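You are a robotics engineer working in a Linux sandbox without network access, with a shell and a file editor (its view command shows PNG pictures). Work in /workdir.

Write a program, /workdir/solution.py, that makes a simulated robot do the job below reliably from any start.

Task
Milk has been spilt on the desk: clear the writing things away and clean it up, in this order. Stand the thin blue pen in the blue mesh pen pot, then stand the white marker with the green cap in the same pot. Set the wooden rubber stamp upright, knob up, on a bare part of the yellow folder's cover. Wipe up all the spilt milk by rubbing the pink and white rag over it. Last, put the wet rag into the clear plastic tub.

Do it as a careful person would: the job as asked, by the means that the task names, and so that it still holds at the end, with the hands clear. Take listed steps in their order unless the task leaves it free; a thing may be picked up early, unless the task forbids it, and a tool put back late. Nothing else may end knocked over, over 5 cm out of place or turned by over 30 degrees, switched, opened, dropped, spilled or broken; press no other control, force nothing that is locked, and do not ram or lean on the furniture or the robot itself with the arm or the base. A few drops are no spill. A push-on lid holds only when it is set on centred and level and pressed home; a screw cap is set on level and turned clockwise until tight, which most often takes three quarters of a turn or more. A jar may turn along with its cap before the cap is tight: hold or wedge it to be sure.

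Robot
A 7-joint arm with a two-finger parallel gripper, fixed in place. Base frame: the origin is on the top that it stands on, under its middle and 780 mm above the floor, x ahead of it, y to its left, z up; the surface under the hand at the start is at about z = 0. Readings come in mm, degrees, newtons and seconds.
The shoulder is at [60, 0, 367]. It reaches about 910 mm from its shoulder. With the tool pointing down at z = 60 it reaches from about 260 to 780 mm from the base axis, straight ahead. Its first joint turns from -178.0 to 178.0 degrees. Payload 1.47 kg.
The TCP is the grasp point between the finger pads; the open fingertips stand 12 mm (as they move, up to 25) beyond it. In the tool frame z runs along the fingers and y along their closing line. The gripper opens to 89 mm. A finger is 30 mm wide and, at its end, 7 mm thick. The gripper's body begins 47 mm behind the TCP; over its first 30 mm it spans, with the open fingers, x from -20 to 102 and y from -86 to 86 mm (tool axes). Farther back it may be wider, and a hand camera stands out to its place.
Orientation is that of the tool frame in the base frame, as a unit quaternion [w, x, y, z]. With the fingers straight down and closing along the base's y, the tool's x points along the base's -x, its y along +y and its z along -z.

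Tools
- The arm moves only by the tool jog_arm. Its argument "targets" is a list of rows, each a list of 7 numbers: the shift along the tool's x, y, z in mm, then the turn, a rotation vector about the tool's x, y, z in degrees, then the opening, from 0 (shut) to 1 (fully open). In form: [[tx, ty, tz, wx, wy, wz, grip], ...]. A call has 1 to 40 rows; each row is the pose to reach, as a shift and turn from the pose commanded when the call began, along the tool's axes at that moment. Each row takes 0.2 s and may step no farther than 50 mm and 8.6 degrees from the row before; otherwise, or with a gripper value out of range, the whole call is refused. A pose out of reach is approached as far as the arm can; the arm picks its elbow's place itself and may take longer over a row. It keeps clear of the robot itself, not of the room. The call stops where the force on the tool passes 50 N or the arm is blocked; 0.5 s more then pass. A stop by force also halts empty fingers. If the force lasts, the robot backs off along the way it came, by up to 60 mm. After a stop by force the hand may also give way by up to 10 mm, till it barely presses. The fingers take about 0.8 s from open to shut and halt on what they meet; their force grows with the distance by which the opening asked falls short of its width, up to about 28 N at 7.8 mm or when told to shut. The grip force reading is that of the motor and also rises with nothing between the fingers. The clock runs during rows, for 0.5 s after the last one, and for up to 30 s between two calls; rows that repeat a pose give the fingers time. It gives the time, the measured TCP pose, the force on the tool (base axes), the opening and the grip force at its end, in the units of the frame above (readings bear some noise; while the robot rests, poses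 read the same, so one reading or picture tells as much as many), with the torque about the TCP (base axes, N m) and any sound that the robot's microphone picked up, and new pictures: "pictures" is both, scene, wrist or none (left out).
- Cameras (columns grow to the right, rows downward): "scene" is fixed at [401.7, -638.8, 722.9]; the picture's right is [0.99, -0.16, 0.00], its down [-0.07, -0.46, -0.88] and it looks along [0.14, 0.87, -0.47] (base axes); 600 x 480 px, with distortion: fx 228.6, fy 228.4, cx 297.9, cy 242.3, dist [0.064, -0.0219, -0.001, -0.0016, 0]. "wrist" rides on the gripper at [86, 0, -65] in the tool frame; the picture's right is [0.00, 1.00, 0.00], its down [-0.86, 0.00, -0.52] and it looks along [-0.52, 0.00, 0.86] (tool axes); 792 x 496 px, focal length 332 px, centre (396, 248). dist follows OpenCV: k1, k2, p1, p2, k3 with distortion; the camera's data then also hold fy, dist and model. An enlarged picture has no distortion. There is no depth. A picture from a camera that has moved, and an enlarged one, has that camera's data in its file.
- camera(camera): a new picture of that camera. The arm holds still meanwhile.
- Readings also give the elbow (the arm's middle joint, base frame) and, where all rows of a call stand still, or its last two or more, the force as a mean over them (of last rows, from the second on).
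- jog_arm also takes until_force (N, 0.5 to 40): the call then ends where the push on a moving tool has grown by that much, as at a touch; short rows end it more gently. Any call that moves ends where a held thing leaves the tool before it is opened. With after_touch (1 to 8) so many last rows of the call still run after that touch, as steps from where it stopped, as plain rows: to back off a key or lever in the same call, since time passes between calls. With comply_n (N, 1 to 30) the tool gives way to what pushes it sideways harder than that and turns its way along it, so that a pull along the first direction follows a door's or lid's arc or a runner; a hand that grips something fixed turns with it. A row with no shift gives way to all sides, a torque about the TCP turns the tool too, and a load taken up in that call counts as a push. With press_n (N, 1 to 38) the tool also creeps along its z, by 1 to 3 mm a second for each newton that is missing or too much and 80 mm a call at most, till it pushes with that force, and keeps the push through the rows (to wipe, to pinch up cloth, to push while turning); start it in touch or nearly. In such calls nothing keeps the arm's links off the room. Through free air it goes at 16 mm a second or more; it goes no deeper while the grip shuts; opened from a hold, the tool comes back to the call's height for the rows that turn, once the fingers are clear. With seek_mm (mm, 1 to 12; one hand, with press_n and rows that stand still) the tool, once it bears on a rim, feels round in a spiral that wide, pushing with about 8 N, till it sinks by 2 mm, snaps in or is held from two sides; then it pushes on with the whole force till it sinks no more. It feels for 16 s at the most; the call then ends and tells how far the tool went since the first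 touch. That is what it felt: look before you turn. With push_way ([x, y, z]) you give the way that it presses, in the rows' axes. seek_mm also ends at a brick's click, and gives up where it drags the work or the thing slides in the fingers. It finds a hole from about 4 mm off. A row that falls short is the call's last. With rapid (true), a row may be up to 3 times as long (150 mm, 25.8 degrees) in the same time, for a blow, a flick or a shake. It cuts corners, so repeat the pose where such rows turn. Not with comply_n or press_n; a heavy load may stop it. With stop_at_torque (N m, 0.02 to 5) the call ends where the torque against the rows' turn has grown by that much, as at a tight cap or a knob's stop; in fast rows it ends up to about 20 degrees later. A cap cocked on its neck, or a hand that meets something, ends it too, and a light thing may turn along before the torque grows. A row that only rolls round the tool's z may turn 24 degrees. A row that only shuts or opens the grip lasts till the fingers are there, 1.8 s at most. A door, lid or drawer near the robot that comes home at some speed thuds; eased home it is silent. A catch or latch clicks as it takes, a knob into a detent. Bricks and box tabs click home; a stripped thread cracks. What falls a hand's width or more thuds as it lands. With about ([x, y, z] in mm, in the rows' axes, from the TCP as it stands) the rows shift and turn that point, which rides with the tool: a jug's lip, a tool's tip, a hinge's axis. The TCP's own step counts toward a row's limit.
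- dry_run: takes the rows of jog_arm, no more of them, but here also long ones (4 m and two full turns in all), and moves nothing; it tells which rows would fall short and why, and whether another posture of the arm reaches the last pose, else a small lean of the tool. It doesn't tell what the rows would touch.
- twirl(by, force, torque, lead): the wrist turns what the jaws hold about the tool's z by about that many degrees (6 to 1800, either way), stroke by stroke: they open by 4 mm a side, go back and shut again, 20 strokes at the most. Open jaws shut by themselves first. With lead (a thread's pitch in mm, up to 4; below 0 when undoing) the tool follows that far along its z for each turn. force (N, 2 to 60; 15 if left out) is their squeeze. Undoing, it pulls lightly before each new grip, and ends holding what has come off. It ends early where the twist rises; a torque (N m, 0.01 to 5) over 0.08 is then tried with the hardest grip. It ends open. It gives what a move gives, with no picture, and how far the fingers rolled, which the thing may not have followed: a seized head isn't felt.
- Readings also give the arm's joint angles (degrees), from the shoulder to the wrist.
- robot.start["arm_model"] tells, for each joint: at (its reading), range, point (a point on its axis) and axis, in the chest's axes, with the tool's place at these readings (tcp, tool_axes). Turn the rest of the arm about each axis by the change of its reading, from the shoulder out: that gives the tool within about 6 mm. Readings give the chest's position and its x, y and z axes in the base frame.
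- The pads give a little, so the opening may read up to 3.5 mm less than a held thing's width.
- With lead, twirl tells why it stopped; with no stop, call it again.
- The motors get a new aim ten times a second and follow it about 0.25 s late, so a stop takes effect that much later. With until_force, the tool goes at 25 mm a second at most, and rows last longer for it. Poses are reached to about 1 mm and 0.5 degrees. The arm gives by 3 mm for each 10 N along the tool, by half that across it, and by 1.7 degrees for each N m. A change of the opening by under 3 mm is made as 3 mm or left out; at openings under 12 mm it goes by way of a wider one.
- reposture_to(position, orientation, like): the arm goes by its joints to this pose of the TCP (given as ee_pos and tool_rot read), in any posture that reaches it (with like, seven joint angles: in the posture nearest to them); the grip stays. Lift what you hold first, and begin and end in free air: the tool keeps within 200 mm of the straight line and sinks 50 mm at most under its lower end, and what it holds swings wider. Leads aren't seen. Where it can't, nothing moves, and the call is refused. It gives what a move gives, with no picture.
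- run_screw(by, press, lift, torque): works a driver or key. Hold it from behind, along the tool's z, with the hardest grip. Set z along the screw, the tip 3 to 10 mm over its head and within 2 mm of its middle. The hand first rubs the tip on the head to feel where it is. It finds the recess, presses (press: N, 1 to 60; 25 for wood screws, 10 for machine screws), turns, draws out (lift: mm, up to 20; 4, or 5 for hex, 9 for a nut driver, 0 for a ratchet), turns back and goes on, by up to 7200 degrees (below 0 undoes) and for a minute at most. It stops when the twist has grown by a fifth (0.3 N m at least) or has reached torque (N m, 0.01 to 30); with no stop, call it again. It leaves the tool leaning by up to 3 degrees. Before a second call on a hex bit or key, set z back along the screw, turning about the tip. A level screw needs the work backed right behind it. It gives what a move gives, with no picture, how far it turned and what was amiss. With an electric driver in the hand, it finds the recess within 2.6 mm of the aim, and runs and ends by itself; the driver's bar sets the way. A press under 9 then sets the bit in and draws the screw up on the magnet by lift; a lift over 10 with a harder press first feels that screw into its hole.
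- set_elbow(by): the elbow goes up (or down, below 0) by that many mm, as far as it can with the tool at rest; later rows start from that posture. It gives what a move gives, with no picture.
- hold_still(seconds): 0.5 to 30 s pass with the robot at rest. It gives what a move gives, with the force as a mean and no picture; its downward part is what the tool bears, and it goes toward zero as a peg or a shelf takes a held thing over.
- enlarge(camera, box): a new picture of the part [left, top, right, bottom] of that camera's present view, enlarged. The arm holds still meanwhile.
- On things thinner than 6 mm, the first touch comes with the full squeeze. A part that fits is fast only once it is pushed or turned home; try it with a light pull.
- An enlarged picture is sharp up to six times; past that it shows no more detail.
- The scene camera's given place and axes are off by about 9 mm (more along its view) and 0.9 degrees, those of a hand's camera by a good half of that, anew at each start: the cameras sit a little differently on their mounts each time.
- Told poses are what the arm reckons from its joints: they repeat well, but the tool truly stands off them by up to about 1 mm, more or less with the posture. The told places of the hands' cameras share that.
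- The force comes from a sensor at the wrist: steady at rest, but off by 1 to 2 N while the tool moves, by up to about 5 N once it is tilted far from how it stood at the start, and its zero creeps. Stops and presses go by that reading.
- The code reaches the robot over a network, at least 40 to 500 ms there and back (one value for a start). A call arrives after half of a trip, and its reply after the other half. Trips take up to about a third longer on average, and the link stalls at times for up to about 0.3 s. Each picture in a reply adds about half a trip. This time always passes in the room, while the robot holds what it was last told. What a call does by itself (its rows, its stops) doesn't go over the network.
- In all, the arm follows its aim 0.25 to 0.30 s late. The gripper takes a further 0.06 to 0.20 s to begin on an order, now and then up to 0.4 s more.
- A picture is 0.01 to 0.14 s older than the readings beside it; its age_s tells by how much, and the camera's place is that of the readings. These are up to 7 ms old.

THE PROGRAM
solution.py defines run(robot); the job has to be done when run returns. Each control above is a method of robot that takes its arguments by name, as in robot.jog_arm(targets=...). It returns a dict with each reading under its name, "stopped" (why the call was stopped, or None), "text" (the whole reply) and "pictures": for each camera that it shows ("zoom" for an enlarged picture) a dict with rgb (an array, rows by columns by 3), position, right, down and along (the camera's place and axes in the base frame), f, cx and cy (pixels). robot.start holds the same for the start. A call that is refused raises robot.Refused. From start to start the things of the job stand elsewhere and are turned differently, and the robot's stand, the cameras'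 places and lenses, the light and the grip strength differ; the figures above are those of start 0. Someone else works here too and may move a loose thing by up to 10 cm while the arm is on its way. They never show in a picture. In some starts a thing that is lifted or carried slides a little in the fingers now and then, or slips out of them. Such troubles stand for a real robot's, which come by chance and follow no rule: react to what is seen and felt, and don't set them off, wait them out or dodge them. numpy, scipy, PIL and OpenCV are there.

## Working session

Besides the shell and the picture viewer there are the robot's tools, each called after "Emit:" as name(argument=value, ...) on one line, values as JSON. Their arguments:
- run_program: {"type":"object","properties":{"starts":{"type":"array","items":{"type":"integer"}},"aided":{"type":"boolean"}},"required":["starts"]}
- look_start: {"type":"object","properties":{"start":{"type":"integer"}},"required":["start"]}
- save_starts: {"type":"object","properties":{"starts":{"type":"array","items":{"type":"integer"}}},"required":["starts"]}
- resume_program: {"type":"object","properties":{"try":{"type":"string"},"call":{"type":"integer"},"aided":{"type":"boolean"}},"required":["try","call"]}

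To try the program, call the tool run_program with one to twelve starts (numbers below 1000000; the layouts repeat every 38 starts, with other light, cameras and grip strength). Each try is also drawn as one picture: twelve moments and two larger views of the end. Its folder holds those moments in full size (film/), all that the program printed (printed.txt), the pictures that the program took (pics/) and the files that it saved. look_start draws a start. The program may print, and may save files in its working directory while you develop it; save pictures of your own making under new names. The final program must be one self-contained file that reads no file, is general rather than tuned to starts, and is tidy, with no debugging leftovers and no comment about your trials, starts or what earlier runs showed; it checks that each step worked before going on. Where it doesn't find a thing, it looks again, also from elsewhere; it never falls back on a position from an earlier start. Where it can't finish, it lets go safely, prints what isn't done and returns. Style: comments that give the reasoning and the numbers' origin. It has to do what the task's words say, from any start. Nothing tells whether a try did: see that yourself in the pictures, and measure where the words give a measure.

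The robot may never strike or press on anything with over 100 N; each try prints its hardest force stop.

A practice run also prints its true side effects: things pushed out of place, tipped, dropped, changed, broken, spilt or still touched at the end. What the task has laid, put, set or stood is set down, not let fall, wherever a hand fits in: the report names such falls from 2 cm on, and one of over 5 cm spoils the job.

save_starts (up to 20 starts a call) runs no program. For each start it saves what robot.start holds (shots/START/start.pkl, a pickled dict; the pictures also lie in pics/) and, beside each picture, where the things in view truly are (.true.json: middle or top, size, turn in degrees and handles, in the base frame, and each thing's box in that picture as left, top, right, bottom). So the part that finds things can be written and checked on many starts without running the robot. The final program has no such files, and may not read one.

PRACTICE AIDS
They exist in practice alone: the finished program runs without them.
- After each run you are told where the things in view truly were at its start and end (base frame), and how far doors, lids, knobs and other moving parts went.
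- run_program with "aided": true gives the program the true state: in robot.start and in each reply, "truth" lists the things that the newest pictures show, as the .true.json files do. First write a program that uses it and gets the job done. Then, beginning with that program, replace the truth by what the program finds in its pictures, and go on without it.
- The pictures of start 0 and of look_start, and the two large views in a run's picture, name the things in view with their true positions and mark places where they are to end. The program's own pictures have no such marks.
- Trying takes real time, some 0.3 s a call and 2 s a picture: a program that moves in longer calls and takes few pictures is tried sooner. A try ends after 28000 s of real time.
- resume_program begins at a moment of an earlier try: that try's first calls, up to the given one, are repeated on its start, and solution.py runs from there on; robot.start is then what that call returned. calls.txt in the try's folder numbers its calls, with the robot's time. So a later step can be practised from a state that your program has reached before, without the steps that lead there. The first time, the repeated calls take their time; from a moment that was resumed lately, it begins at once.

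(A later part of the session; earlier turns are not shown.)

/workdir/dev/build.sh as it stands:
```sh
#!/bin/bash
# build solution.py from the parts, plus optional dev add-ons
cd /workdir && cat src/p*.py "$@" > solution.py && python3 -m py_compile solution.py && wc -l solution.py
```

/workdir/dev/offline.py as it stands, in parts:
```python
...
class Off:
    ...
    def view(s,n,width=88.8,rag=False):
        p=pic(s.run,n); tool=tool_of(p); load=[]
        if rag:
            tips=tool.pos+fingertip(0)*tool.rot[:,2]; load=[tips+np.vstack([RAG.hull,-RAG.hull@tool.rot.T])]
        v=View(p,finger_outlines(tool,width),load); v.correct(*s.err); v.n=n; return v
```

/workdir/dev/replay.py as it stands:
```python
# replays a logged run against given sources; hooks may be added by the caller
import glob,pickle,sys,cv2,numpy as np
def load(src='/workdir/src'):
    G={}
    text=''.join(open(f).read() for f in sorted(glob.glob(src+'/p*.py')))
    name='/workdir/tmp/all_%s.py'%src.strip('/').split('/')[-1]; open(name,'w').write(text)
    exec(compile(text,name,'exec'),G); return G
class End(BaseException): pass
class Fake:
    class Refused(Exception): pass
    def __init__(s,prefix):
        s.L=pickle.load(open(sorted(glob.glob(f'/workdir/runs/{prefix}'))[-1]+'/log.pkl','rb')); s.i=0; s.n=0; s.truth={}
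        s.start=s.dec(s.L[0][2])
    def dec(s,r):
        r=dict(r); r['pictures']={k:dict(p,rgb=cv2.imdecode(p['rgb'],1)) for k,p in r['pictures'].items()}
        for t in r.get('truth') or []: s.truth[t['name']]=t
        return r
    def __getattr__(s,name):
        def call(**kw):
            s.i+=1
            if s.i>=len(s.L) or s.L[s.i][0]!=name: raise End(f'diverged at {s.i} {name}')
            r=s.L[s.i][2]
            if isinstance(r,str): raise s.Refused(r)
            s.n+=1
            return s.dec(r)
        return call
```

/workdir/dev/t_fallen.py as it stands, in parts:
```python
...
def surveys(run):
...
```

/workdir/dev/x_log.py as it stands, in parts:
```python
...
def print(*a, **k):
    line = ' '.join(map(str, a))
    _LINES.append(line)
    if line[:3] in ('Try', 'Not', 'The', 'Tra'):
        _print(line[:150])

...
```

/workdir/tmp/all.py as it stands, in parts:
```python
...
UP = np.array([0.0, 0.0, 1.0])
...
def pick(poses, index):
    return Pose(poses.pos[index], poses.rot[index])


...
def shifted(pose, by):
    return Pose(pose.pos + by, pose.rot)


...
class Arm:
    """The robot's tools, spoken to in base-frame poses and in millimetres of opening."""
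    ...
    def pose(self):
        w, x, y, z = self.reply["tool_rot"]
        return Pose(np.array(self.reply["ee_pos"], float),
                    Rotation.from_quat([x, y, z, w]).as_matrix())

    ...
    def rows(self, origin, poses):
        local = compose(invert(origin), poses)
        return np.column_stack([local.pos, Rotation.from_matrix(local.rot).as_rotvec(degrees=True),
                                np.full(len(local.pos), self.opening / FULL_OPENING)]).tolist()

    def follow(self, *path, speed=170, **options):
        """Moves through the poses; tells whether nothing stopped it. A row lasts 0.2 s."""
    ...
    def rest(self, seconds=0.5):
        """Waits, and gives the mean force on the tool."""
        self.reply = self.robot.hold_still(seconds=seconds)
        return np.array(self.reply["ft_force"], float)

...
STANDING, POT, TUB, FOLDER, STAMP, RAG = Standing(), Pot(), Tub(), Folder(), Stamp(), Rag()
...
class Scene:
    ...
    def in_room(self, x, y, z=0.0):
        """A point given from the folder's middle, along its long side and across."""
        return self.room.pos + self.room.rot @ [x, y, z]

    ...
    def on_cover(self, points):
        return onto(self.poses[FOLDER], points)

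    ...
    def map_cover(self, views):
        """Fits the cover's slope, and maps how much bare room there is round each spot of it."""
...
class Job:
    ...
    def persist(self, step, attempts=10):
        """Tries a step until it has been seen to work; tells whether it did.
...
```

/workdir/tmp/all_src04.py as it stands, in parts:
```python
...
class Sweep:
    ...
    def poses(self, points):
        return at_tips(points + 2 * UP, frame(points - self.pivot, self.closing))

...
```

```bash
cd /workdir && cat dev/keys.py
```

```text
import sys; sys.path.insert(0,'dev')
from lib import *
for run in sorted(sum([glob.glob('runs/'+a) for a in sys.argv[1:]],[])):
    L=runlog(run[5:]); out=[]; 
    for i,e in enumerate(L):
        k={t['name'][:-4]:t['now'] for t in e[2].get('truth') or [] if t['name'].endswith(' key') and t['now']>0.05}
        if k: out.append((i,state(L,i)['ft_force'][2],k))
    T=truth_at(L,len(L)); F=T['yellow folder']; s=(np.array(T['rubber stamp']['centre'])-F['centre'])@turn(UP,F['yaw'])
    print(run[5:],'stamp on cover',s[:2].round(),out[:8])
T=truth_at(L,len(L)); F=T['yellow folder']
if len(sys.argv)>2:
  for n,t in T.items():
    if 'key' in n or 'folder' in n: print(n,((np.array(t['centre'])-F['centre'])@turn(UP,F['yaw'])).round(),t.get('size',''))

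## 10:15 UTC v6 (bak/solution_v6.py, bak/src13)
v6 = v5 + less memory (two colour maps per view, survey maps dropped, looped sweeps). dev/x_mem.py measures it.
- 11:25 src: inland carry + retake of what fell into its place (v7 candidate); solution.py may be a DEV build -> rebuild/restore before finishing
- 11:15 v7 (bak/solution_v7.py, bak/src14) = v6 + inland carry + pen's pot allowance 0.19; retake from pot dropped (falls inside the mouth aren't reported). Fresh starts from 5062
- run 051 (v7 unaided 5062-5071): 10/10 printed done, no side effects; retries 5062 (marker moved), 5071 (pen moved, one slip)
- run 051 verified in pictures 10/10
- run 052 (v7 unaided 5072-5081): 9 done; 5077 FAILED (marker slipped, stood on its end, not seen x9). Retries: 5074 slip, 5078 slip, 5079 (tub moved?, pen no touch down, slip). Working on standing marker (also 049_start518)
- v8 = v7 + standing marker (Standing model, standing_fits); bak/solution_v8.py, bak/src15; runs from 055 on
```

```bash
cd /workdir && cat > dev/x_key.py <<'EOF'


# ---- development add-on: the stamp alone, with a picture (and so the keys' travel) after each step ----
def _set_down(self, pose):
    if not self.follow(shifted(pose, 12 * UP), speed=25, until_force=5):
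        return False
    free = [self.rest(1.0)[2]]
    while self.pose.pos[2] > pose.pos[2] - 12 and len(free) < 60:
        step = self.rows(self.pose, pick(shifted(self.pose, -(0.5 if self.pose.pos[2] > pose.pos[2] + 5 else 0.25) * UP), None))
        self.reply = self.robot.jog_arm(targets=4 * step)
        force, limit = self.reply["ft_force"][2], np.median(free) + 0.35
        if self.pose.pos[2] < pose.pos[2] + 5:
            keys = {t['name']: t['now'] for t in self.robot.camera(camera='wrist').get('truth') or [] if t['name'].endswith(' key') and t['now'] > 0.02}
            print(f'   KEY z {self.pose.pos[2] - pose.pos[2]:.2f} force {force - np.median(free):.2f} {keys}')
        if self.reply["stopped"] or (force > limit and self.rest(1.0)[2] > limit):
            return True
        free.append(force)
    return False
Arm.set_down = _set_down

def _staged(robot):
    job = Job(robot)
    print('The steps:', job.persist(job.set_stamp))
_run = _staged
EOF
dev/build.sh dev/x_log.py dev/x_key.py
```

```text
2676 solution.py
```

Emit:
run_program(starts=[5082,5083,5086], aided=true)

```text
start 5082: the program ran to its end; ended at 131 s after 89 calls; force stops 0; side effects: none; picture: runs/056_start5082/film.png
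truly, at the start (base frame, mm): pen middle [569.0, 435.0, 5.0], turned -153.0 degrees; pen pot middle [405.0, 432.0, 49.0], turned -59.0 degrees; marker pen middle [262.0, 453.0, 9.0], turned -143.0 degrees; rubber stamp middle [163.0, 158.0, 39.0], turned 51.0 degrees; yellow folder middle [129.0, 653.0, 25.0], turned 51.0 degrees; pink rag middle [423.0, 732.0, 8.0], its own corners [[434.0, 628.0, 1.0], [486.0, 748.0, 1.0], [421.0, 840.0, 5.0], [313.0, 733.0, 1.0]], 46% lying open; clear tub middle [281.0, 270.0, 30.0], turned -10.0 degrees
truly, at the end (base frame, mm): pen middle [569.0, 435.0, 5.0], turned -153.0 degrees; pen pot middle [405.0, 432.0, 49.0], turned -59.0 degrees; marker pen middle [262.0, 453.0, 9.0], turned -143.0 degrees; rubber stamp middle [248.0, 690.0, 61.0], turned -128.0 degrees; yellow folder middle [129.0, 653.0, 25.0], turned 51.0 degrees; pink rag middle [423.0, 732.0, 8.0], its own corners [[434.0, 628.0, 1.0], [486.0, 748.0, 1.0], [421.0, 840.0, 5.0], [312.0, 734.0, 1.0]], 46% lying open; clear tub middle [281.0, 270.0, 30.0], turned -10.0 degrees; right ctrl key middle [236.0, 781.0, 16.0], slid to 0.0 (shut 0.0, open 3.0); lower blue folder cover middle [169.0, 627.0, 16.0], turned to -0.0 degrees (shut 0.0, open 178.0); lower blue folder middle [169.0, 626.0, 14.0], turned 49.0 degrees; upper blue folder cover middle [153.0, 632.0, 21.0], turned to -0.0 degrees (shut 0.0, open 178.0); keyboard cord middle [206.0, 755.0, 9.0]; left key middle [257.0, 801.0, 16.0], slid to -0.0 (shut 0.0, open 3.0); upper blue folder middle [154.0, 632.0, 19.0], turned 49.0 degrees; right shift key middle [215.0, 786.0, 16.0], slid to -0.0 (shut 0.0, open 3.0); down key middle [270.0, 815.0, 16.0], slid to -0.0 (shut 0.0, open 3.0)
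truly, parts that move: computer power button slides from 0 (shut) to 2 (open) mm: -0 at the start, -0 to -0 on the way, -0 at the end; lower blue folder cover turns from 0 (shut) to 178 (open) degrees: -0 at the start, -0 to -0 on the way, -0 at the end; upper blue folder cover turns from 0 (shut) to 178 (open) degrees: -0 at the start, -0 to -0 on the way, -0 at the end; yellow folder cover turns from 0 (shut) to 178 (open) degrees: -0 at the start, -0 to -0 on the way, -0 at the end; left key slides from 0 (shut) to 3 (open) mm: -0 at the start, -0 to -0 on the way, -0 at the end; down key slides from 0 (shut) to 3 (open) mm: -0 at the start, -0 to -0 on the way, -0 at the end; right ctrl key slides from 0 (shut) to 3 (open) mm: -0 at the start, -0 to 1.8 on the way, 0 at the end; right shift key slides from 0 (shut) to 3 (open) mm: -0 at the start, -0 to -0 on the way, -0 at the end
Trying again: the pen is no longer where it was
The steps: True

start 5083: the program ran to its end; ended at 133 s after 117 calls; force stops 0; side effects: none; picture: runs/056_start5083/film.png
truly, at the start (base frame, mm): pen middle [715.0, -95.0, 5.0], turned 0.0 degrees; pen pot middle [605.0, -65.0, 49.0], turned 0.0 degrees; marker pen middle [706.0, 46.0, 9.0], turned 100.0 degrees; rubber stamp middle [397.0, 77.0, 39.0], turned 169.0 degrees; yellow folder middle [603.0, 370.0, 25.0], turned 6.0 degrees; pink rag middle [867.0, 219.0, 8.0], its own corners [[801.0, 137.0, 1.0], [923.0, 185.0, 1.0], [942.0, 296.0, 5.0], [790.0, 297.0, 1.0]], 46% lying open; clear tub middle [268.0, 13.0, 30.0], turned -93.0 degrees
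truly, at the end (base frame, mm): pen middle [715.0, -95.0, 5.0], turned 0.0 degrees; pen pot middle [605.0, -65.0, 49.0], turned 0.0 degrees; marker pen middle [706.0, 46.0, 9.0], turned 100.0 degrees; rubber stamp middle [698.0, 310.0, 61.0], turned 145.0 degrees; yellow folder middle [603.0, 370.0, 25.0], turned 6.0 degrees; pink rag middle [867.0, 219.0, 8.0], its own corners [[801.0, 137.0, 1.0], [923.0, 185.0, 1.0], [942.0, 296.0, 5.0], [790.0, 297.0, 1.0]], 46% lying open; clear tub middle [268.0, 13.0, 30.0], turned -93.0 degrees; lower blue folder cover middle [612.0, 324.0, 16.0], turned to -0.0 degrees (shut 0.0, open 178.0); upper blue folder cover middle [605.0, 339.0, 21.0], turned to -0.0 degrees (shut 0.0, open 178.0); top paper sheet middle [535.0, 339.0, 26.0], its own corners [[449.0, 224.0, 14.0], [644.0, 244.0, 16.0], [622.0, 454.0, 37.0], [427.0, 433.0, 35.0]], 100% lying open; upper blue folder middle [605.0, 338.0, 19.0], turned 4.0 degrees; bottom paper sheet middle [537.0, 338.0, 25.0], its own corners [[446.0, 226.0, 14.0], [642.0, 239.0, 15.0], [628.0, 450.0, 36.0], [432.0, 436.0, 35.0]], 100% lying open; lower blue folder middle [612.0, 323.0, 14.0], turned 4.0 degrees; middle paper sheet middle [535.0, 340.0, 26.0], its own corners [[452.0, 222.0, 14.0], [646.0, 248.0, 17.0], [617.0, 458.0, 37.0], [423.0, 431.0, 35.0]], 100% lying open; yellow folder cover middle [603.0, 371.0, 27.0], turned to -0.0 degrees (shut 0.0, open 178.0); video lead middle [496.0, 307.0, 4.0]
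truly, parts that move: computer power button slides from 0 (shut) to 2 (open) mm: -0 at the start, -0 to -0 on the way, -0 at the end; lower blue folder cover turns from 0 (shut) to 178 (open) degrees: -0 at the start, -0 to -0 on the way, -0 at the end; upper blue folder cover turns from 0 (shut) to 178 (open) degrees: -0 at the start, -0 to -0 on the way, -0 at the end; yellow folder cover turns from 0 (shut) to 178 (open) degrees: -0 at the start, -0 to -0 on the way, -0 at the end; left key slides from 0 (shut) to 3 (open) mm: -0 at the start, -0 to -0 on the way, -0 at the end; down key slides from 0 (shut) to 3 (open) mm: -0 at the start, -0 to -0 on the way, -0 at the end; right monitor screen turns from 0 (shut) to 16 (open) degrees: -0 at the start, -0 to -0 on the way, -0 at the end; right ctrl key slides from 0 (shut) to 3 (open) mm: 0 at the start, 0 to 0 on the way, 0 at the end
The steps: True

start 5086: the program ran to its end; ended at 75 s after 57 calls; force stops 0; side effects: none; picture: runs/056_start5086/film.png
truly, at the start (base frame, mm): pen middle [720.0, -67.0, 5.0], turned 145.0 degrees; pen pot middle [553.0, 7.0, 49.0], turned 159.0 degrees; marker pen middle [555.0, 95.0, 9.0], turned 0.0 degrees; rubber stamp middle [292.0, -84.0, 39.0], turned 85.0 degrees; yellow folder middle [503.0, 370.0, 25.0], turned 6.0 degrees; pink rag middle [767.0, 219.0, 8.0], its own corners [[701.0, 137.0, 1.0], [823.0, 185.0, 1.0], [842.0, 296.0, 5.0], [690.0, 297.0, 1.0]], 46% lying open; clear tub middle [355.0, 42.0, 30.0], turned -71.0 degrees
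truly, at the end (base frame, mm): pen middle [720.0, -67.0, 5.0], turned 145.0 degrees; pen pot middle [553.0, 7.0, 49.0], turned 159.0 degrees; marker pen middle [555.0, 95.0, 9.0], turned 0.0 degrees; rubber stamp middle [624.0, 320.0, 62.0], turned 26.0 degrees; yellow folder middle [503.0, 370.0, 25.0], turned 6.0 degrees; pink rag middle [767.0, 219.0, 8.0], its own corners [[701.0, 137.0, 1.0], [823.0, 185.0, 1.0], [842.0, 296.0, 5.0], [690.0, 298.0, 1.0]], 46% lying open; clear tub middle [355.0, 42.0, 30.0], turned -71.0 degrees; upper blue folder cover middle [505.0, 339.0, 21.0], turned to -0.0 degrees (shut 0.0, open 178.0); yellow folder cover middle [503.0, 371.0, 27.0], turned to -0.0 degrees (shut 0.0, open 178.0); lower blue folder cover middle [512.0, 324.0, 16.0], turned to -0.0 degrees (shut 0.0, open 178.0); upper blue folder middle [506.0, 338.0, 19.0], turned 4.0 degrees; lower blue folder middle [513.0, 323.0, 14.0], turned 4.0 degrees; top paper sheet middle [436.0, 339.0, 26.0], its own corners [[349.0, 224.0, 14.0], [544.0, 244.0, 16.0], [522.0, 454.0, 37.0], [327.0, 433.0, 36.0]], 100% lying open; bottom paper sheet middle [437.0, 338.0, 25.0], its own corners [[346.0, 226.0, 14.0], [542.0, 239.0, 15.0], [528.0, 449.0, 36.0], [332.0, 436.0, 35.0]], 100% lying open; middle paper sheet middle [435.0, 340.0, 26.0], its own corners [[352.0, 222.0, 14.0], [546.0, 248.0, 17.0], [517.0, 457.0, 37.0], [323.0, 431.0, 35.0]], 100% lying open; right monitor screen middle [638.0, 549.0, 193.0], turned to -0.0 degrees (shut 0.0, open 16.0)
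truly, parts that move: computer power button slides from 0 (shut) to 2 (open) mm: -0 at the start, -0 to -0 on the way, -0 at the end; lower blue folder cover turns from 0 (shut) to 178 (open) degrees: -0 at the start, -0 to -0 on the way, -0 at the end; upper blue folder cover turns from 0 (shut) to 178 (open) degrees: -0 at the start, -0 to -0 on the way, -0 at the end; left key slides from 0 (shut) to 3 (open) mm: -0 at the start, -0 to -0 on the way, -0 at the end; yellow folder cover turns from 0 (shut) to 178 (open) degrees: -0 at the start, -0 to -0 on the way, -0 at the end; down key slides from 0 (shut) to 3 (open) mm: -0 at the start, -0 to -0 on the way, -0 at the end; right key slides from 0 (shut) to 3 (open) mm: -0 at the start, -0 to -0 on the way, -0 at the end; right ctrl key slides from 0 (shut) to 3 (open) mm: -0 at the start, -0 to -0 on the way, 0 at the end
The steps: True
```

```bash
cd /workdir && cp bak/solution_v8.py solution.py; for s in 5082 5083 5086; do echo "--- $s"; grep KEY runs/056_start$s/log.txt | tail -9; done
```

```text
--- 5082
--- 5083
   KEY z 2.37 force 0.20 {}
   KEY z 2.37 force 0.30 {}
   KEY z 1.27 force 0.20 {}
   KEY z 1.27 force 0.30 {}
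   KEY z 1.27 force 0.10 {}
   KEY z 1.27 force -0.10 {}
   KEY z 1.27 force 0.20 {}
   KEY z 1.27 force 0.10 {}
   KEY z 0.07 force 0.90 {}
--- 5086
```

```bash
cd /workdir && for s in 5082 5086; do echo "--- $s"; sed -n '/== put/,$p' runs/056_start$s/log.txt | cut -c1-170 | head -40; done
```

```text
--- 5082
== put  folder
   39 dry_run 
      TRUTH rubber stamp [162.0, 155.0, 92.0] -> [245.0, 694.0, 99.0]
   40 t62 jog_arm 31  [242.8 692.1 133.1] F[-0.1  0.2 -0.6] w30.8  
   41 camera 
   42 enlarge 
      MOVED pen [(0.07, 1.0), (0.0, 0.0)] change [0.0] err [ 0.9 -2.4 -0.2]
Trying again: the pen is no longer where it was
== recover 
   43 dry_run 
      TRUTH rubber stamp [245.0, 694.0, 99.0] -> [244.0, 693.0, 256.0]
   44 t65 jog_arm 9  [242.9 692.2 290.3] F[-0.1  0.1 -1.1] w30.8  
== survey stamp
      TRUTH rubber stamp [244.0, 693.0, 256.0] -> [243.0, 500.0, 441.0]
   45 t69 repostu   [236.2 473.9 462.3] F[ 0.1  0.3 -0.6] w30.8  
   46 camera 
      TRUTH rubber stamp [243.0, 500.0, 441.0] -> [377.0, 571.0, 310.0]
   47 t70 repostu   [359.4 548.2 328.8] F[-0.3 -0.2 -0.8] w30.8  
   48 camera 
   49 enlarge 
      TRUTH rubber stamp [377.0, 571.0, 310.0] -> [503.0, 349.0, 279.0]
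   50 t75 repostu   [526.  329.9 295.6] F[ 0.   0.1 -0.6] w30.8  
   51 camera 
      TRUTH rubber stamp [503.0, 349.0, 279.0] -> [282.0, 417.0, 286.0]
   52 t79 repostu   [266.5 401.4 311.4] F[ 0.2 -0.2 -0.7] w30.8  
   53 camera 
   54 enlarge 
      TRUTH rubber stamp [282.0, 417.0, 286.0] -> [343.0, 251.0, 303.0]
   55 t82 repostu   [340.4 234.7 332.9] F[ 0.  -0.1 -0.4] w30.8  
   56 camera 
      TRUTH rubber stamp [343.0, 251.0, 303.0] -> [205.0, 322.0, 301.0]
   57 t84 repostu   [195.1 317.1 333.1] F[-0.1 -0.4 -0.9] w30.8  
   58 camera 
   59 enlarge 
      fit pot 6v 0.75 at [405.1 430.9  49. ] z[0.0, 0.0, 1.0] err [ 0.1 -1.1  0. ] 0.2s
      fit tub 6v 0.67 at [280.2 270.   30. ] z[0.0, 0.0, 1.0] err [-0.8 -0.  -0. ] 0.3s
      fit pen 6v 0.79 at [569.6 432.8   4.8] z[-0.89, -0.46, 0.0] err [ 0.6 -2.2 -0.2] 0.3s
      fit marker 6v 0.82 at [262.7 450.8   9. ] z[0.81, 0.59, 0.0] err [ 0.7 -2.2  0. ] 0.4s
      milk [495.6 563.7   0. ] 9806 rag [419.5 726.9   0. ] 18850
== put  folder
--- 5086
== put  folder
   38 dry_run 
      TRUTH rubber stamp [291.0, -85.0, 94.0] -> [622.0, 321.0, 91.0]
   39 t55 jog_arm 20  [625.3 310.7 123.8] F[ 0.2 -0.1 -1. ] w31.1  
   40 camera 
   41 enlarge 
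      grip stamp [11.5  0.  32.5] z[-0.5, 0.0, -0.87] [(0.36, 0.8), (0.33, 0.6)] truth [10.6  0.3 32.9]
   42 t57 jog_arm 1  [628.  309.1 125.6] F[ 0.5  0.2 -1.1] w31.1  
      TRUTH rubber stamp [625.0, 320.0, 92.0] -> [624.0, 320.0, 63.0]
   43 t59 jog_arm 6 {'until_force': 5} [627.2 309.6  95.9] F[ 0.   0.  -0.3] w31.1  
   44 t60 hold_st  {'seconds': 1.0} [627.1 309.7  95.9] F[ 0.   0.1 -0.1] w31.1  
   45 t62 jog_arm 4  [627.1 309.6  95.9] F[ 0.  -0.2 -0.2] w31.1  
   46 t63 jog_arm 4  [627.2 309.7  95.2] F[0.2 0.1 0.5] w31.1  
   47 t65 hold_st  {'seconds': 1.0} [627.2 309.7  95.1] F[0.2 0.1 0.7] w31.1  
   48 enlarge 
   49 t66 jog_arm 1  [627.2 309.7  95.1] F[0.3 0.1 0. ] w50.4  
   50 t68 jog_arm 6  [627.1 309.7 165. ] F[ 0.4 -0.1 -0.5] w50.4  
   51 t69 jog_arm 1  [627.  309.7 165. ] F[ 0.1  0.  -0.1] w88.5  
   52 t71 repostu   [614.6 282.4 259.5] F[0.1 0.4 0.1] w88.5  
   53 camera 
   54 t73 repostu   [644.  335.5 261.9] F[ 0.1  0.  -0.2] w88.5  
   55 camera 
   56 t75 repostu   [556.5 307.2 252. ] F[ 0.  -0.1 -0.3] w88.5  
   57 camera 
      fit stamp 3v 0.77 at [624.  318.4  62.1] z[0.02, -0.11, 0.99] err [ 0.  -1.6  0.1] 0.9s
The steps: True
cpu 16.827948011
```

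```bash
cd /workdir && cat > dev/t_plane.py <<'EOF'
# the cover's height at the stamp's usual place, for each survey
import sys,time
sys.path.insert(0,'/workdir/dev')
from offline import *
from t_fallen import surveys
np.set_printoptions(precision=2,suppress=True)
for run in sys.argv[1:]:
    run=run.rstrip('/').split('/')[-1]
    sv,pre=surveys(run)
    o=Off(run,pre+sv[0]); S=o.scene; F=S.poses[FOLDER]
    out=[]
    for k,nums in enumerate(sv[:-1]):
        if k: S.map_cover([o.view(n) for n in nums])
        F=S.poses[FOLDER]
        out.append(f"{S.on_cover(S.in_room(110,-60))[2]:.1f}/{F.pos[2]:.1f} {(F.rot[:,2]@S.room.rot)[:2]}")
    print(run,' | '.join(out),'mount',o.err[0],flush=True)
EOF
(python dev/t_plane.py runs/055_* runs/051_*[1-5] > tmp/s1.txt 2>&1 & python dev/t_plane.py runs/052_*[^7] runs/051_*[6-90] > tmp/s2.txt 2>&1 & wait); cat tmp/s1.txt tmp/s2.txt | cut -c1-190; sed -n '/== survey/,/== take/p' runs/056_start5086/log.txt | grep -E "calib|fit"
```

```text
055_start5082 18.0/24.2 [ 0.01 -0.08] | 18.1/24.8 [ 0.01 -0.08] mount [-1.93  0.13 -6.79  0.15  0.24 -0.19]
055_start5083 20.8/24.8 [-0.01 -0.09] mount [ 1.06  2.24  3.09 -0.23  0.15 -0.73]
055_start5084 18.9/24.0 [ 0.01 -0.07] mount [ 2.34  0.27 -2.32  0.23 -0.06  0.17]
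055_start5085 16.7/23.9 [ 0.02 -0.09] | 16.8/24.0 [ 0.02 -0.09] mount [ 3.22 -3.66  0.4  -0.18  0.21 -0.63]
055_start5086 13.4/20.8 [ 0.01 -0.11] mount [ 2.18 -0.06  2.9  -0.03 -0.3  -0.39]
055_start5087 14.9/19.7 [ 0.03 -0.02] mount [  8.77  -1.21 -16.53  -0.68  -0.46  -0.11]
055_start5088 17.8/23.9 [ 0.02 -0.08] mount [-2.24 -0.62  3.68  0.38 -0.06  0.49]
055_start5089 16.8/23.0 [ 0.01 -0.09] | 17.5/23.8 [ 0.01 -0.09] | 18.1/24.4 [ 0.01 -0.09] | 18.5/24.8 [ 0.01 -0.09] | 18.6/24.8 [ 0.01 -0.1 ] | 19.0/25.1 [ 0.01 -0.09] mount [ 0.65  4.83  3.
055_start5090 18.3/21.7 [ 0.01 -0.03] mount [-6.4  -4.32 -2.14 -0.71 -0.44  0.33]
055_start5091 12.9/19.2 [-0.   -0.12] mount [ 3.03  3.41  2.68 -0.74  0.03  0.25]
051_start5062 20.0/26.0 [ 0.  -0.1] | 20.6/26.7 [ 0.  -0.1] mount [ 1.78  1.79  7.95 -0.05 -0.43 -0.76]
051_start5063 20.2/25.0 [ 0.01 -0.08] mount [-0.96 -7.57 -1.27  0.3   0.44  0.16]
051_start5064 19.1/24.9 [-0.  -0.1] mount [-3.37  2.14 13.46 -0.14  0.18  0.01]
051_start5065 18.8/24.0 [ 0.   -0.08] mount [ 2.98 -1.56 10.21 -0.41 -0.38 -0.34]
051_start5071 17.4/21.0 [ 0.01 -0.03] | 15.9/22.6 [ 0.02 -0.06] | 16.4/23.2 [ 0.02 -0.07] mount [-4.12  0.62 -5.22  0.39 -0.22  0.23]
052_start5072 20.4/25.2 [ 0.01 -0.08] mount [-1.3  -3.79  3.58  0.65  0.61 -0.47]
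052_start5073 17.0/23.6 [ 0.02 -0.07] mount [ 2.43 -0.51 -8.87  0.5  -0.42  0.36]
052_start5074 18.1/23.8 [ 0.01 -0.09] | 18.8/24.9 [ 0.02 -0.09] mount [-1.88  0.85  7.55 -0.04  0.63 -0.38]
052_start5075 20.2/24.6 [ 0.   -0.08] mount [ 1.46 -0.02  0.35 -0.38  0.24  0.33]
052_start5076 19.7/24.4 [ 0.   -0.08] mount [-0.68 -0.77  1.95  0.16 -0.08  0.33]
052_start5078 20.1/24.2 [-0.   -0.07] | 20.6/25.0 [-0.01 -0.08] mount [-0.05  2.78 -3.84 -0.15 -0.24  0.56]
052_start5079 18.6/24.3 [ 0.02 -0.11] | 19.6/25.0 [ 0.01 -0.11] | 20.4/25.7 [ 0.01 -0.11] | 20.9/25.9 [ 0.01 -0.11] mount [ 4.57  4.02 13.92  0.21  0.55 -0.06]
052_start5080 16.8/22.8 [ 0.01 -0.07] mount [ 2.8   2.09 -4.71 -0.42 -0.19  0.03]
052_start5081 21.7/25.3 [-0.01 -0.09] mount [-2.79 -2.47  6.06 -0.37  0.33 -0.17]
051_start5066 20.7/25.0 [-0.   -0.08] mount [-1.45 -0.77  2.38  0.09 -0.1   0.28]
051_start5067 21.9/25.4 [-0.01 -0.1 ] mount [-0.71  6.32  8.52 -0.02  0.33 -0.2 ]
051_start5068 20.1/22.4 [-0.03 -0.08] mount [-5.11 -1.54  8.55  0.23 -0.88 -0.05]
051_start5069 18.0/23.7 [ 0.01 -0.07] mount [ 0.34 -2.32  0.7  -0.38 -0.15  0.43]
051_start5070 19.7/24.9 [ 0.   -0.08] mount [-2.53 -2.44  7.2   0.01 -0.09 -0.06]
      calibration wrist [2.17, -0.06, 2.89, -0.02, -0.31, -0.39] [0.08, 0.03] 682
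      calibration scene [0.12, 0.42, 4.94, -0.45, -0.17, -0.96] [0.01, -0.04] 537
      fit pot 6v 0.70 at [552.8   5.7  49. ] z[0.0, 0.0, 1.0] err [-0.2 -1.3  0. ] 0.2s
      fit tub 6v 0.66 at [353.6  41.3  30. ] z[0.0, 0.0, 1.0] err [-1.4 -0.7  0. ] 0.2s
      fit pen 6v 0.77 at [720.4 -69.6   4.8] z[-0.82, 0.57, 0.0] err [ 0.4 -2.6 -0.2] 0.2s
      fit marker 6v 0.75 at [554.6  94.4   9. ] z[-1.0, -0.0, 0.0] err [-0.4 -0.6  0. ] 0.3s
      fit stamp 6v 0.68 at [292.9 -85.3  39. ] z[0.0, 0.0, 1.0] err [ 0.9 -1.3 -0. ] 1.4s
```

```bash
cd /workdir && tac runs/056_start5082/log.txt | sed '/== put/q' | tac | cut -c1-150 | head -24; sed -n '/== put/,$p' runs/056_start5083/log.txt | grep -v -e camera -e KEY | cut -c1-110 | sed -n '3,9p;44,64p'
```

```text
== put  folder
   60 dry_run 
      TRUTH rubber stamp [205.0, 322.0, 301.0] -> [248.0, 691.0, 99.0]
   61 t93 jog_arm 27  [245.3 691.5 132.2] F[ 0.2 -0.2 -0.8] w31.1  
   62 camera 
   63 enlarge 
      grip stamp [12.2 -0.  32. ] z[-0.5, -0.0, -0.86] [(0.4, 0.8), (0.48, 0.48)] truth [12.2 -1.8 30.9]
   64 t96 jog_arm 1  [243.2 690.4 131.3] F[ 0.  -0.1 -0.5] w31.1  
      TRUTH rubber stamp [246.0, 690.0, 98.0] -> [246.0, 692.0, 69.0]
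   65 t98 jog_arm 6 {'until_force': 5} [243.7 691.1 102.6] F[ 0.  -0.2 -0.4] w31.1  
   66 t99 hold_st  {'seconds': 1.0} [243.7 691.  102.6] F[ 0.1 -0.1 -0.6] w31.1  
   67 t101 jog_arm 4  [243.7 691.  102.6] F[ 0.1 -0.1 -0.8] w31.1  
   68 t102 jog_arm 4  [243.4 691.2 101.5] F[ 0.   0.1 -0.5] w31.1  
   69 t104 jog_arm 4  [243.4 691.2 101.4] F[ 0.1 -0.1 -0.7] w31.1  
   70 t105 jog_arm 4  [243.4 691.2 101.4] F[ 0.1  0.1 -0.7] w31.1  
   71 t107 jog_arm 4  [243.6 691.3 100.1] F[ 0.   0.  -0.8] w31.1  
   72 t108 jog_arm 4  [243.6 691.3 100. ] F[-0.1  0.2 -0.7] w31.1  
   73 t110 jog_arm 4  [243.3 691.3  99.5] F[ 0.  -0.1 -0.9] w31.1  
   74 t111 jog_arm 4  [243.3 691.2  99.5] F[ 0.1  0.  -0.8] w31.1  
   75 t112 jog_arm 4  [243.5 691.1  98.2] F[ 0.1  0.1 -0.6] w31.1  
   76 t114 jog_arm 4  [243.4 691.1  98.2] F[ 0.   0.1 -0.6] w31.1  
   77 t116 jog_arm 4  [243.5 691.1  98.2] F[ 0.   0.  -0.8] w31.1  
   78 t118 jog_arm 4  [242.4 691.   96.4] F[0.3 0.4 0.9] w31.1  
   79 t119 hold_st  {'seconds': 1.0} [242.7 690.8  96.6] F[ 0.3 -0.3  0.6] w31.1  
      TRUTH rubber stamp [396.0, 76.0, 94.0] -> [698.0, 312.0, 98.0]
   40 t56 jog_arm 15  [699.1 303.4 131. ] F[ 0.2 -0.3 -0.7] w30.9  
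   42 enlarge 
      grip stamp [12.1 -0.  38.3] z[-0.41, -0.0, -0.91] [(0.58, 0.81), (0.43, 0.43)] truth [12.  -0.1 31.9] RE
      TRUTH rubber stamp [698.0, 312.0, 98.0] -> [698.0, 309.0, 102.0]
   43 t58 jog_arm 1  [698.  303.2 136.2] F[ 0.2 -0.7 -0.8] w30.9  
      TRUTH rubber stamp [698.0, 309.0, 102.0] -> [699.0, 310.0, 77.0]
   93 t111 jog_arm 4  [699.5 305.5  98.7] F[-0.3 -0.2 -0.2] w30.9  
   95 t113 jog_arm 4  [699.5 305.5  98.7] F[-0.4 -0.2 -0.1] w30.9  
   97 t114 jog_arm 4  [699.4 305.5  98.7] F[-0.3 -0.2 -0.3] w30.9  
   99 t116 jog_arm 4  [699.4 305.5  98.7] F[-0.4 -0.2 -0.5] w30.9  
  101 t117 jog_arm 4  [699.5 305.5  98.7] F[-0.4 -0.2 -0.2] w30.9  
  103 t119 jog_arm 4  [699.4 305.5  98.7] F[-0.4 -0.3 -0.3] w30.9  
  105 t120 jog_arm 4  [699.4 305.3  97.5] F[-0.2  0.   0.5] w30.9  
  107 t122 hold_st  {'seconds': 1.0} [699.3 305.3  97.5] F[-0.2  0.   0.7] w30.9  
  108 enlarge 
  109 t124 jog_arm 1  [699.3 305.3  97.4] F[-0.4  0.   0.1] w50.4  
  110 t126 jog_arm 6  [699.2 305.1 167.7] F[ 0.1 -0.1  0.2] w50.4  
  111 t127 jog_arm 1  [699.3 305.1 167.9] F[ 0.  -0.1  0.1] w88.4  
  112 t128 repostu   [688.5 275.7 259.3] F[ 0.1 -0.2  0.1] w88.4  
  114 t130 repostu   [614.2 354.9 242.1] F[-0.3  0.2  0.1] w88.4  
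  116 t132 repostu   [590.7 255.6 222.3] F[-0.1 -0.2  0.1] w88.4  
      fit stamp 3v 0.81 at [697.6 309.5  58.2] z[0.01, -0.1, 1.0] err [-0.4 -0.5 -2.8] 0.9s
The steps: True
cpu 17.557424267
```

```bash
cd /workdir && awk '{print $4}' runs/055_start5089/calls.txt | cut -c1-4 | uniq -c | awk '{n+=$1; if($1>1 || $2=="hold") printf "%s%s@%d ", $2,($1>1?"x"$1:""),n}' | fold -w 200; echo; ls runs/055_start5089/pics | wc -l
```

```text
hold@28 jog_x2@30 hold@31 jog_x2@35 jog_x2@38 hold@62 jog_x2@64 hold@65 jog_x2@76 hold@77 jog_x24@101 hold@102 jog_x3@106 hold@121 jog_x2@123 hold@124 jog_x2@135 hold@136 jog_x21@157 hold@158 jog_x3@1
62 hold@177 jog_x2@179 hold@180 dry_x2@183 jog_x2@189 jog_x2@192 hold@216 jog_x2@218 hold@219 jog_x2@230 hold@231 jog_x48@279 jog_x2@302 hold@303 jog_x49@352 hold@375 jog_x2@377 hold@378 jog_x3@381 jo
g_x2@384 hold@408 jog_x2@410 hold@411 jog_x2@425 hold@426 jog_x8@434 hold@435 jog_x3@439 jog_x2@463 hold@468 jog_x2@470 hold@471 jog_x2@492 jog_x3@504 jog_x3@508 
298
```

```bash
cd /workdir && cat > dev/x_steps.py <<'EOF'
import numpy as np
def run(robot):
    # fine steps in free air, far out: plain, and each after a small back-off
    robot.reposture_to(position=[700, 100, 330], orientation=[0, 0.0, 0.966, 0.259])
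    def z(r): return r['ee_pos'][2]
    from scipy.spatial.transform import Rotation
    def rows(r, dzs):
        w, x, y, q = r['tool_rot']; R = Rotation.from_quat([x, y, q, w]).as_matrix()
        return [[*(R.T @ [0, 0, d]), 0, 0, 0, 1] for d in dzs]
    r = robot.hold_still(seconds=1)
    for name, dzs in (('plain', [-.4] * 4), ('back 2', [2, -.4, -.4, -.4, -.4]), ('back 3 slow', [3, 3, 1, -.4, -.4, -.4, -.4]), ('back 5', [5, 5, 2, -.4, -.4, -.4, -.4])):
        zs = []
        for _ in range(16):
            r = robot.jog_arm(targets=rows(r, dzs)); zs.append((z(r), r['ft_force'][2]))
        zs = np.array(zs)
        print(name, np.round(-np.diff(zs[:, 0]), 1).tolist(), 'force sd', zs[:, 1].std().round(2))
EOF
cp dev/x_steps.py solution.py
```

```text
(no output)
```

Emit:
run_program(starts=[563,564], aided=true)

```text
start 563: the program ran to its end; ended at 140 s after 66 calls; force stops 0; side effects: monitor screen is still touched; picture: runs/057_start563/film.png
truly, at the start (base frame, mm): pen middle [441.0, -549.0, 5.0], turned 118.0 degrees; pen pot middle [284.0, -420.0, 49.0], turned -118.0 degrees; marker pen middle [462.0, -384.0, 9.0], turned 70.0 degrees; rubber stamp middle [185.0, -145.0, 39.0], turned -166.0 degrees; yellow folder middle [653.0, -129.0, 25.0], turned -39.0 degrees; pink rag middle [732.0, -423.0, 8.0], its own corners [[628.0, -434.0, 1.0], [748.0, -486.0, 1.0], [840.0, -421.0, 5.0], [733.0, -313.0, 1.0]], 46% lying open; clear tub middle [351.0, -271.0, 30.0], turned -125.0 degrees
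truly, at the end (base frame, mm): pen middle [441.0, -549.0, 5.0], turned 118.0 degrees; pen pot middle [284.0, -420.0, 49.0], turned -118.0 degrees; marker pen middle [462.0, -384.0, 9.0], turned 70.0 degrees; rubber stamp middle [185.0, -145.0, 39.0], turned -166.0 degrees; yellow folder middle [653.0, -129.0, 25.0], turned -39.0 degrees; pink rag middle [732.0, -423.0, 8.0], its own corners [[628.0, -434.0, 1.0], [748.0, -486.0, 1.0], [840.0, -421.0, 5.0], [733.0, -313.0, 1.0]], 46% lying open; clear tub middle [351.0, -271.0, 30.0], turned -125.0 degrees; computer case middle [579.0, 190.0, 145.0], turned -50.0 degrees; right monitor screen middle [875.0, -98.0, 193.0], turned to 0.3 degrees (shut 0.0, open 16.0); esc key middle [668.0, 14.0, 16.0], slid to -0.0 (shut 0.0, open 3.0); far lead plug middle [533.0, 73.0, 20.0], turned 105.0 degrees; video cord middle [839.0, 192.0, 9.0]; far power lead middle [512.0, 81.0, 6.0]; right monitor middle [909.0, -69.0, 99.0], turned -50.0 degrees; yellow folder cover middle [653.0, -129.0, 27.0], turned to -0.0 degrees (shut 0.0, open 178.0); middle paper sheet middle [583.0, -102.0, 26.0], its own corners [[441.0, -127.0, 14.0], [597.0, -246.0, 17.0], [725.0, -78.0, 37.0], [569.0, 41.0, 35.0]], 100% lying open
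truly, parts that move: right monitor screen turns from 0 (shut) to 16 (open) degrees: 0 at the start, 0 to 0.4 on the way, 0.3 at the end; esc key slides from 0 (shut) to 3 (open) mm: -0 at the start, -0 to -0 on the way, -0 at the end; yellow folder cover turns from 0 (shut) to 178 (open) degrees: -0 at the start, -0 to -0 on the way, -0 at the end
plain [-0.0, -0.0, -0.0, -0.0, 0.8, 0.1, 1.0, 0.7, 0.2, 0.8, -0.1, 0.6, -0.0, -0.0, 1.0] force sd 0.6
back 2 [0.4, -0.0, 0.3, 0.3, 0.4, 0.3, 0.4, 0.4, -0.2, 0.8, 0.3, 0.6, 0.5, 0.3, 0.5] force sd 0.39
back 3 slow [-0.1, -0.0, 0.8, -0.2, 1.0, 0.6, -0.5, 0.6, 0.7, -0.1, 0.9, -0.1, 0.8, -0.2, 0.7] force sd 0.15
back 5 [0.5, 0.9, -0.3, 0.2, 0.4, 0.7, 0.6, 0.3, 0.6, 0.1, 0.1, 0.8, 0.1, 0.4, 0.8] force sd 0.43

start 564: the program ran to its end; ended at 139 s after 66 calls; force stops 0; side effects: none; picture: runs/057_start564/film.png
truly, at the start (base frame, mm): pen middle [720.0, -67.0, 5.0], turned 145.0 degrees; pen pot middle [553.0, 7.0, 49.0], turned 159.0 degrees; marker pen middle [555.0, 95.0, 9.0], turned 0.0 degrees; rubber stamp middle [292.0, -84.0, 39.0], turned 85.0 degrees; yellow folder middle [503.0, 370.0, 25.0], turned 6.0 degrees; pink rag middle [767.0, 219.0, 8.0], its own corners [[701.0, 137.0, 1.0], [823.0, 185.0, 1.0], [842.0, 296.0, 5.0], [690.0, 297.0, 1.0]], 46% lying open; clear tub middle [355.0, 42.0, 30.0], turned -71.0 degrees; top paper sheet middle [435.0, 339.0, 26.0], its own corners [[349.0, 224.0, 14.0], [544.0, 244.0, 16.0], [522.0, 454.0, 37.0], [327.0, 433.0, 35.0]], 100% lying open; middle paper sheet middle [435.0, 340.0, 26.0], its own corners [[352.0, 222.0, 14.0], [546.0, 248.0, 17.0], [517.0, 458.0, 37.0], [323.0, 431.0, 35.0]], 100% lying open; bottom paper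 sheet middle [437.0, 338.0, 25.0], its own corners [[346.0, 226.0, 14.0], [542.0, 239.0, 15.0], [528.0, 450.0, 36.0], [332.0, 436.0, 35.0]], 100% lying open; computer case middle [225.0, 544.0, 145.0], turned -5.0 degrees; yellow folder cover middle [503.0, 371.0, 27.0], turned to -0.0 degrees (shut 0.0, open 178.0); video lead middle [396.0, 307.0, 4.0]; upper blue folder cover middle [505.0, 339.0, 21.0], turned to -0.0 degrees (shut 0.0, open 178.0); upper blue folder middle [506.0, 338.0, 19.0], turned 4.0 degrees; far lead connector middle [301.0, 349.0, 9.0], turned -92.0 degrees
truly, at the end (base frame, mm): pen middle [720.0, -67.0, 5.0], turned 145.0 degrees; pen pot middle [553.0, 7.0, 49.0], turned 159.0 degrees; marker pen middle [555.0, 95.0, 9.0], turned 0.0 degrees; rubber stamp middle [292.0, -84.0, 39.0], turned 85.0 degrees; yellow folder middle [503.0, 370.0, 25.0], turned 6.0 degrees; pink rag middle [767.0, 219.0, 8.0], its own corners [[701.0, 137.0, 1.0], [823.0, 185.0, 1.0], [842.0, 296.0, 5.0], [690.0, 297.0, 1.0]], 46% lying open; clear tub middle [355.0, 42.0, 30.0], turned -71.0 degrees; left key middle [698.0, 385.0, 16.0], slid to -0.0 (shut 0.0, open 3.0); down key middle [717.0, 385.0, 16.0], slid to -0.0 (shut 0.0, open 3.0); right key middle [736.0, 385.0, 16.0], slid to -0.0 (shut 0.0, open 3.0); lower blue folder cover middle [512.0, 324.0, 16.0], turned to -0.0 degrees (shut 0.0, open 178.0); number pad zero key middle [769.0, 385.0, 16.0], slid to -0.0 (shut 0.0, open 3.0); lower blue folder middle [513.0, 323.0, 14.0], turned 4.0 degrees; number pad dot key middle [797.0, 385.0, 16.0], slid to -0.0 (shut 0.0, open 3.0); keyboard cord middle [630.0, 388.0, 9.0]; upper blue folder cover middle [505.0, 339.0, 21.0], turned to -0.0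 degrees (shut 0.0, open 178.0)
truly, parts that move: yellow folder cover turns from 0 (shut) to 178 (open) degrees: -0 at the start, -0 to -0 on the way, -0 at the end; upper blue folder cover turns from 0 (shut) to 178 (open) degrees: -0 at the start, -0 to -0 on the way, -0 at the end; left key slides from 0 (shut) to 3 (open) mm: -0 at the start, -0 to -0 on the way, -0 at the end; down key slides from 0 (shut) to 3 (open) mm: -0 at the start, -0 to -0 on the way, -0 at the end; right key slides from 0 (shut) to 3 (open) mm: -0 at the start, -0 to -0 on the way, -0 at the end; lower blue folder cover turns from 0 (shut) to 178 (open) degrees: -0 at the start, -0 to -0 on the way, -0 at the end; number pad zero key slides from 0 (shut) to 3 (open) mm: -0 at the start, -0 to -0 on the way, -0 at the end; number pad dot key slides from 0 (shut) to 3 (open) mm: -0 at the start, -0 to -0 on the way, -0 at the end
plain [-0.1, 0.8, -0.1, -0.0, 1.1, -0.1, 1.2, -0.1, -0.0, 1.2, -0.1, -0.0, 1.0, -0.1, -0.0] force sd 0.15
back 2 [1.1, 0.3, 0.3, 0.3, 0.1, 0.2, 1.1, -0.2, 0.3, 0.3, 0.8, -0.0, 0.4, 0.4, 0.5] force sd 0.08
back 3 slow [0.2, -0.0, 0.8, 0.3, 1.0, -0.1, 0.5, -0.0, 0.4, 0.1, 0.5, 0.4, -0.1, 1.2, 0.1] force sd 0.09
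back 5 [0.4, 0.5, -0.0, 0.3, 1.0, 0.5, -0.2, 0.5, 0.5, 0.1, 0.7, 0.3, 0.1, 0.6, 0.8] force sd 0.13
```

```bash
cd /workdir && cp bak/solution_v8.py solution.py
```

```text
(no output)
```

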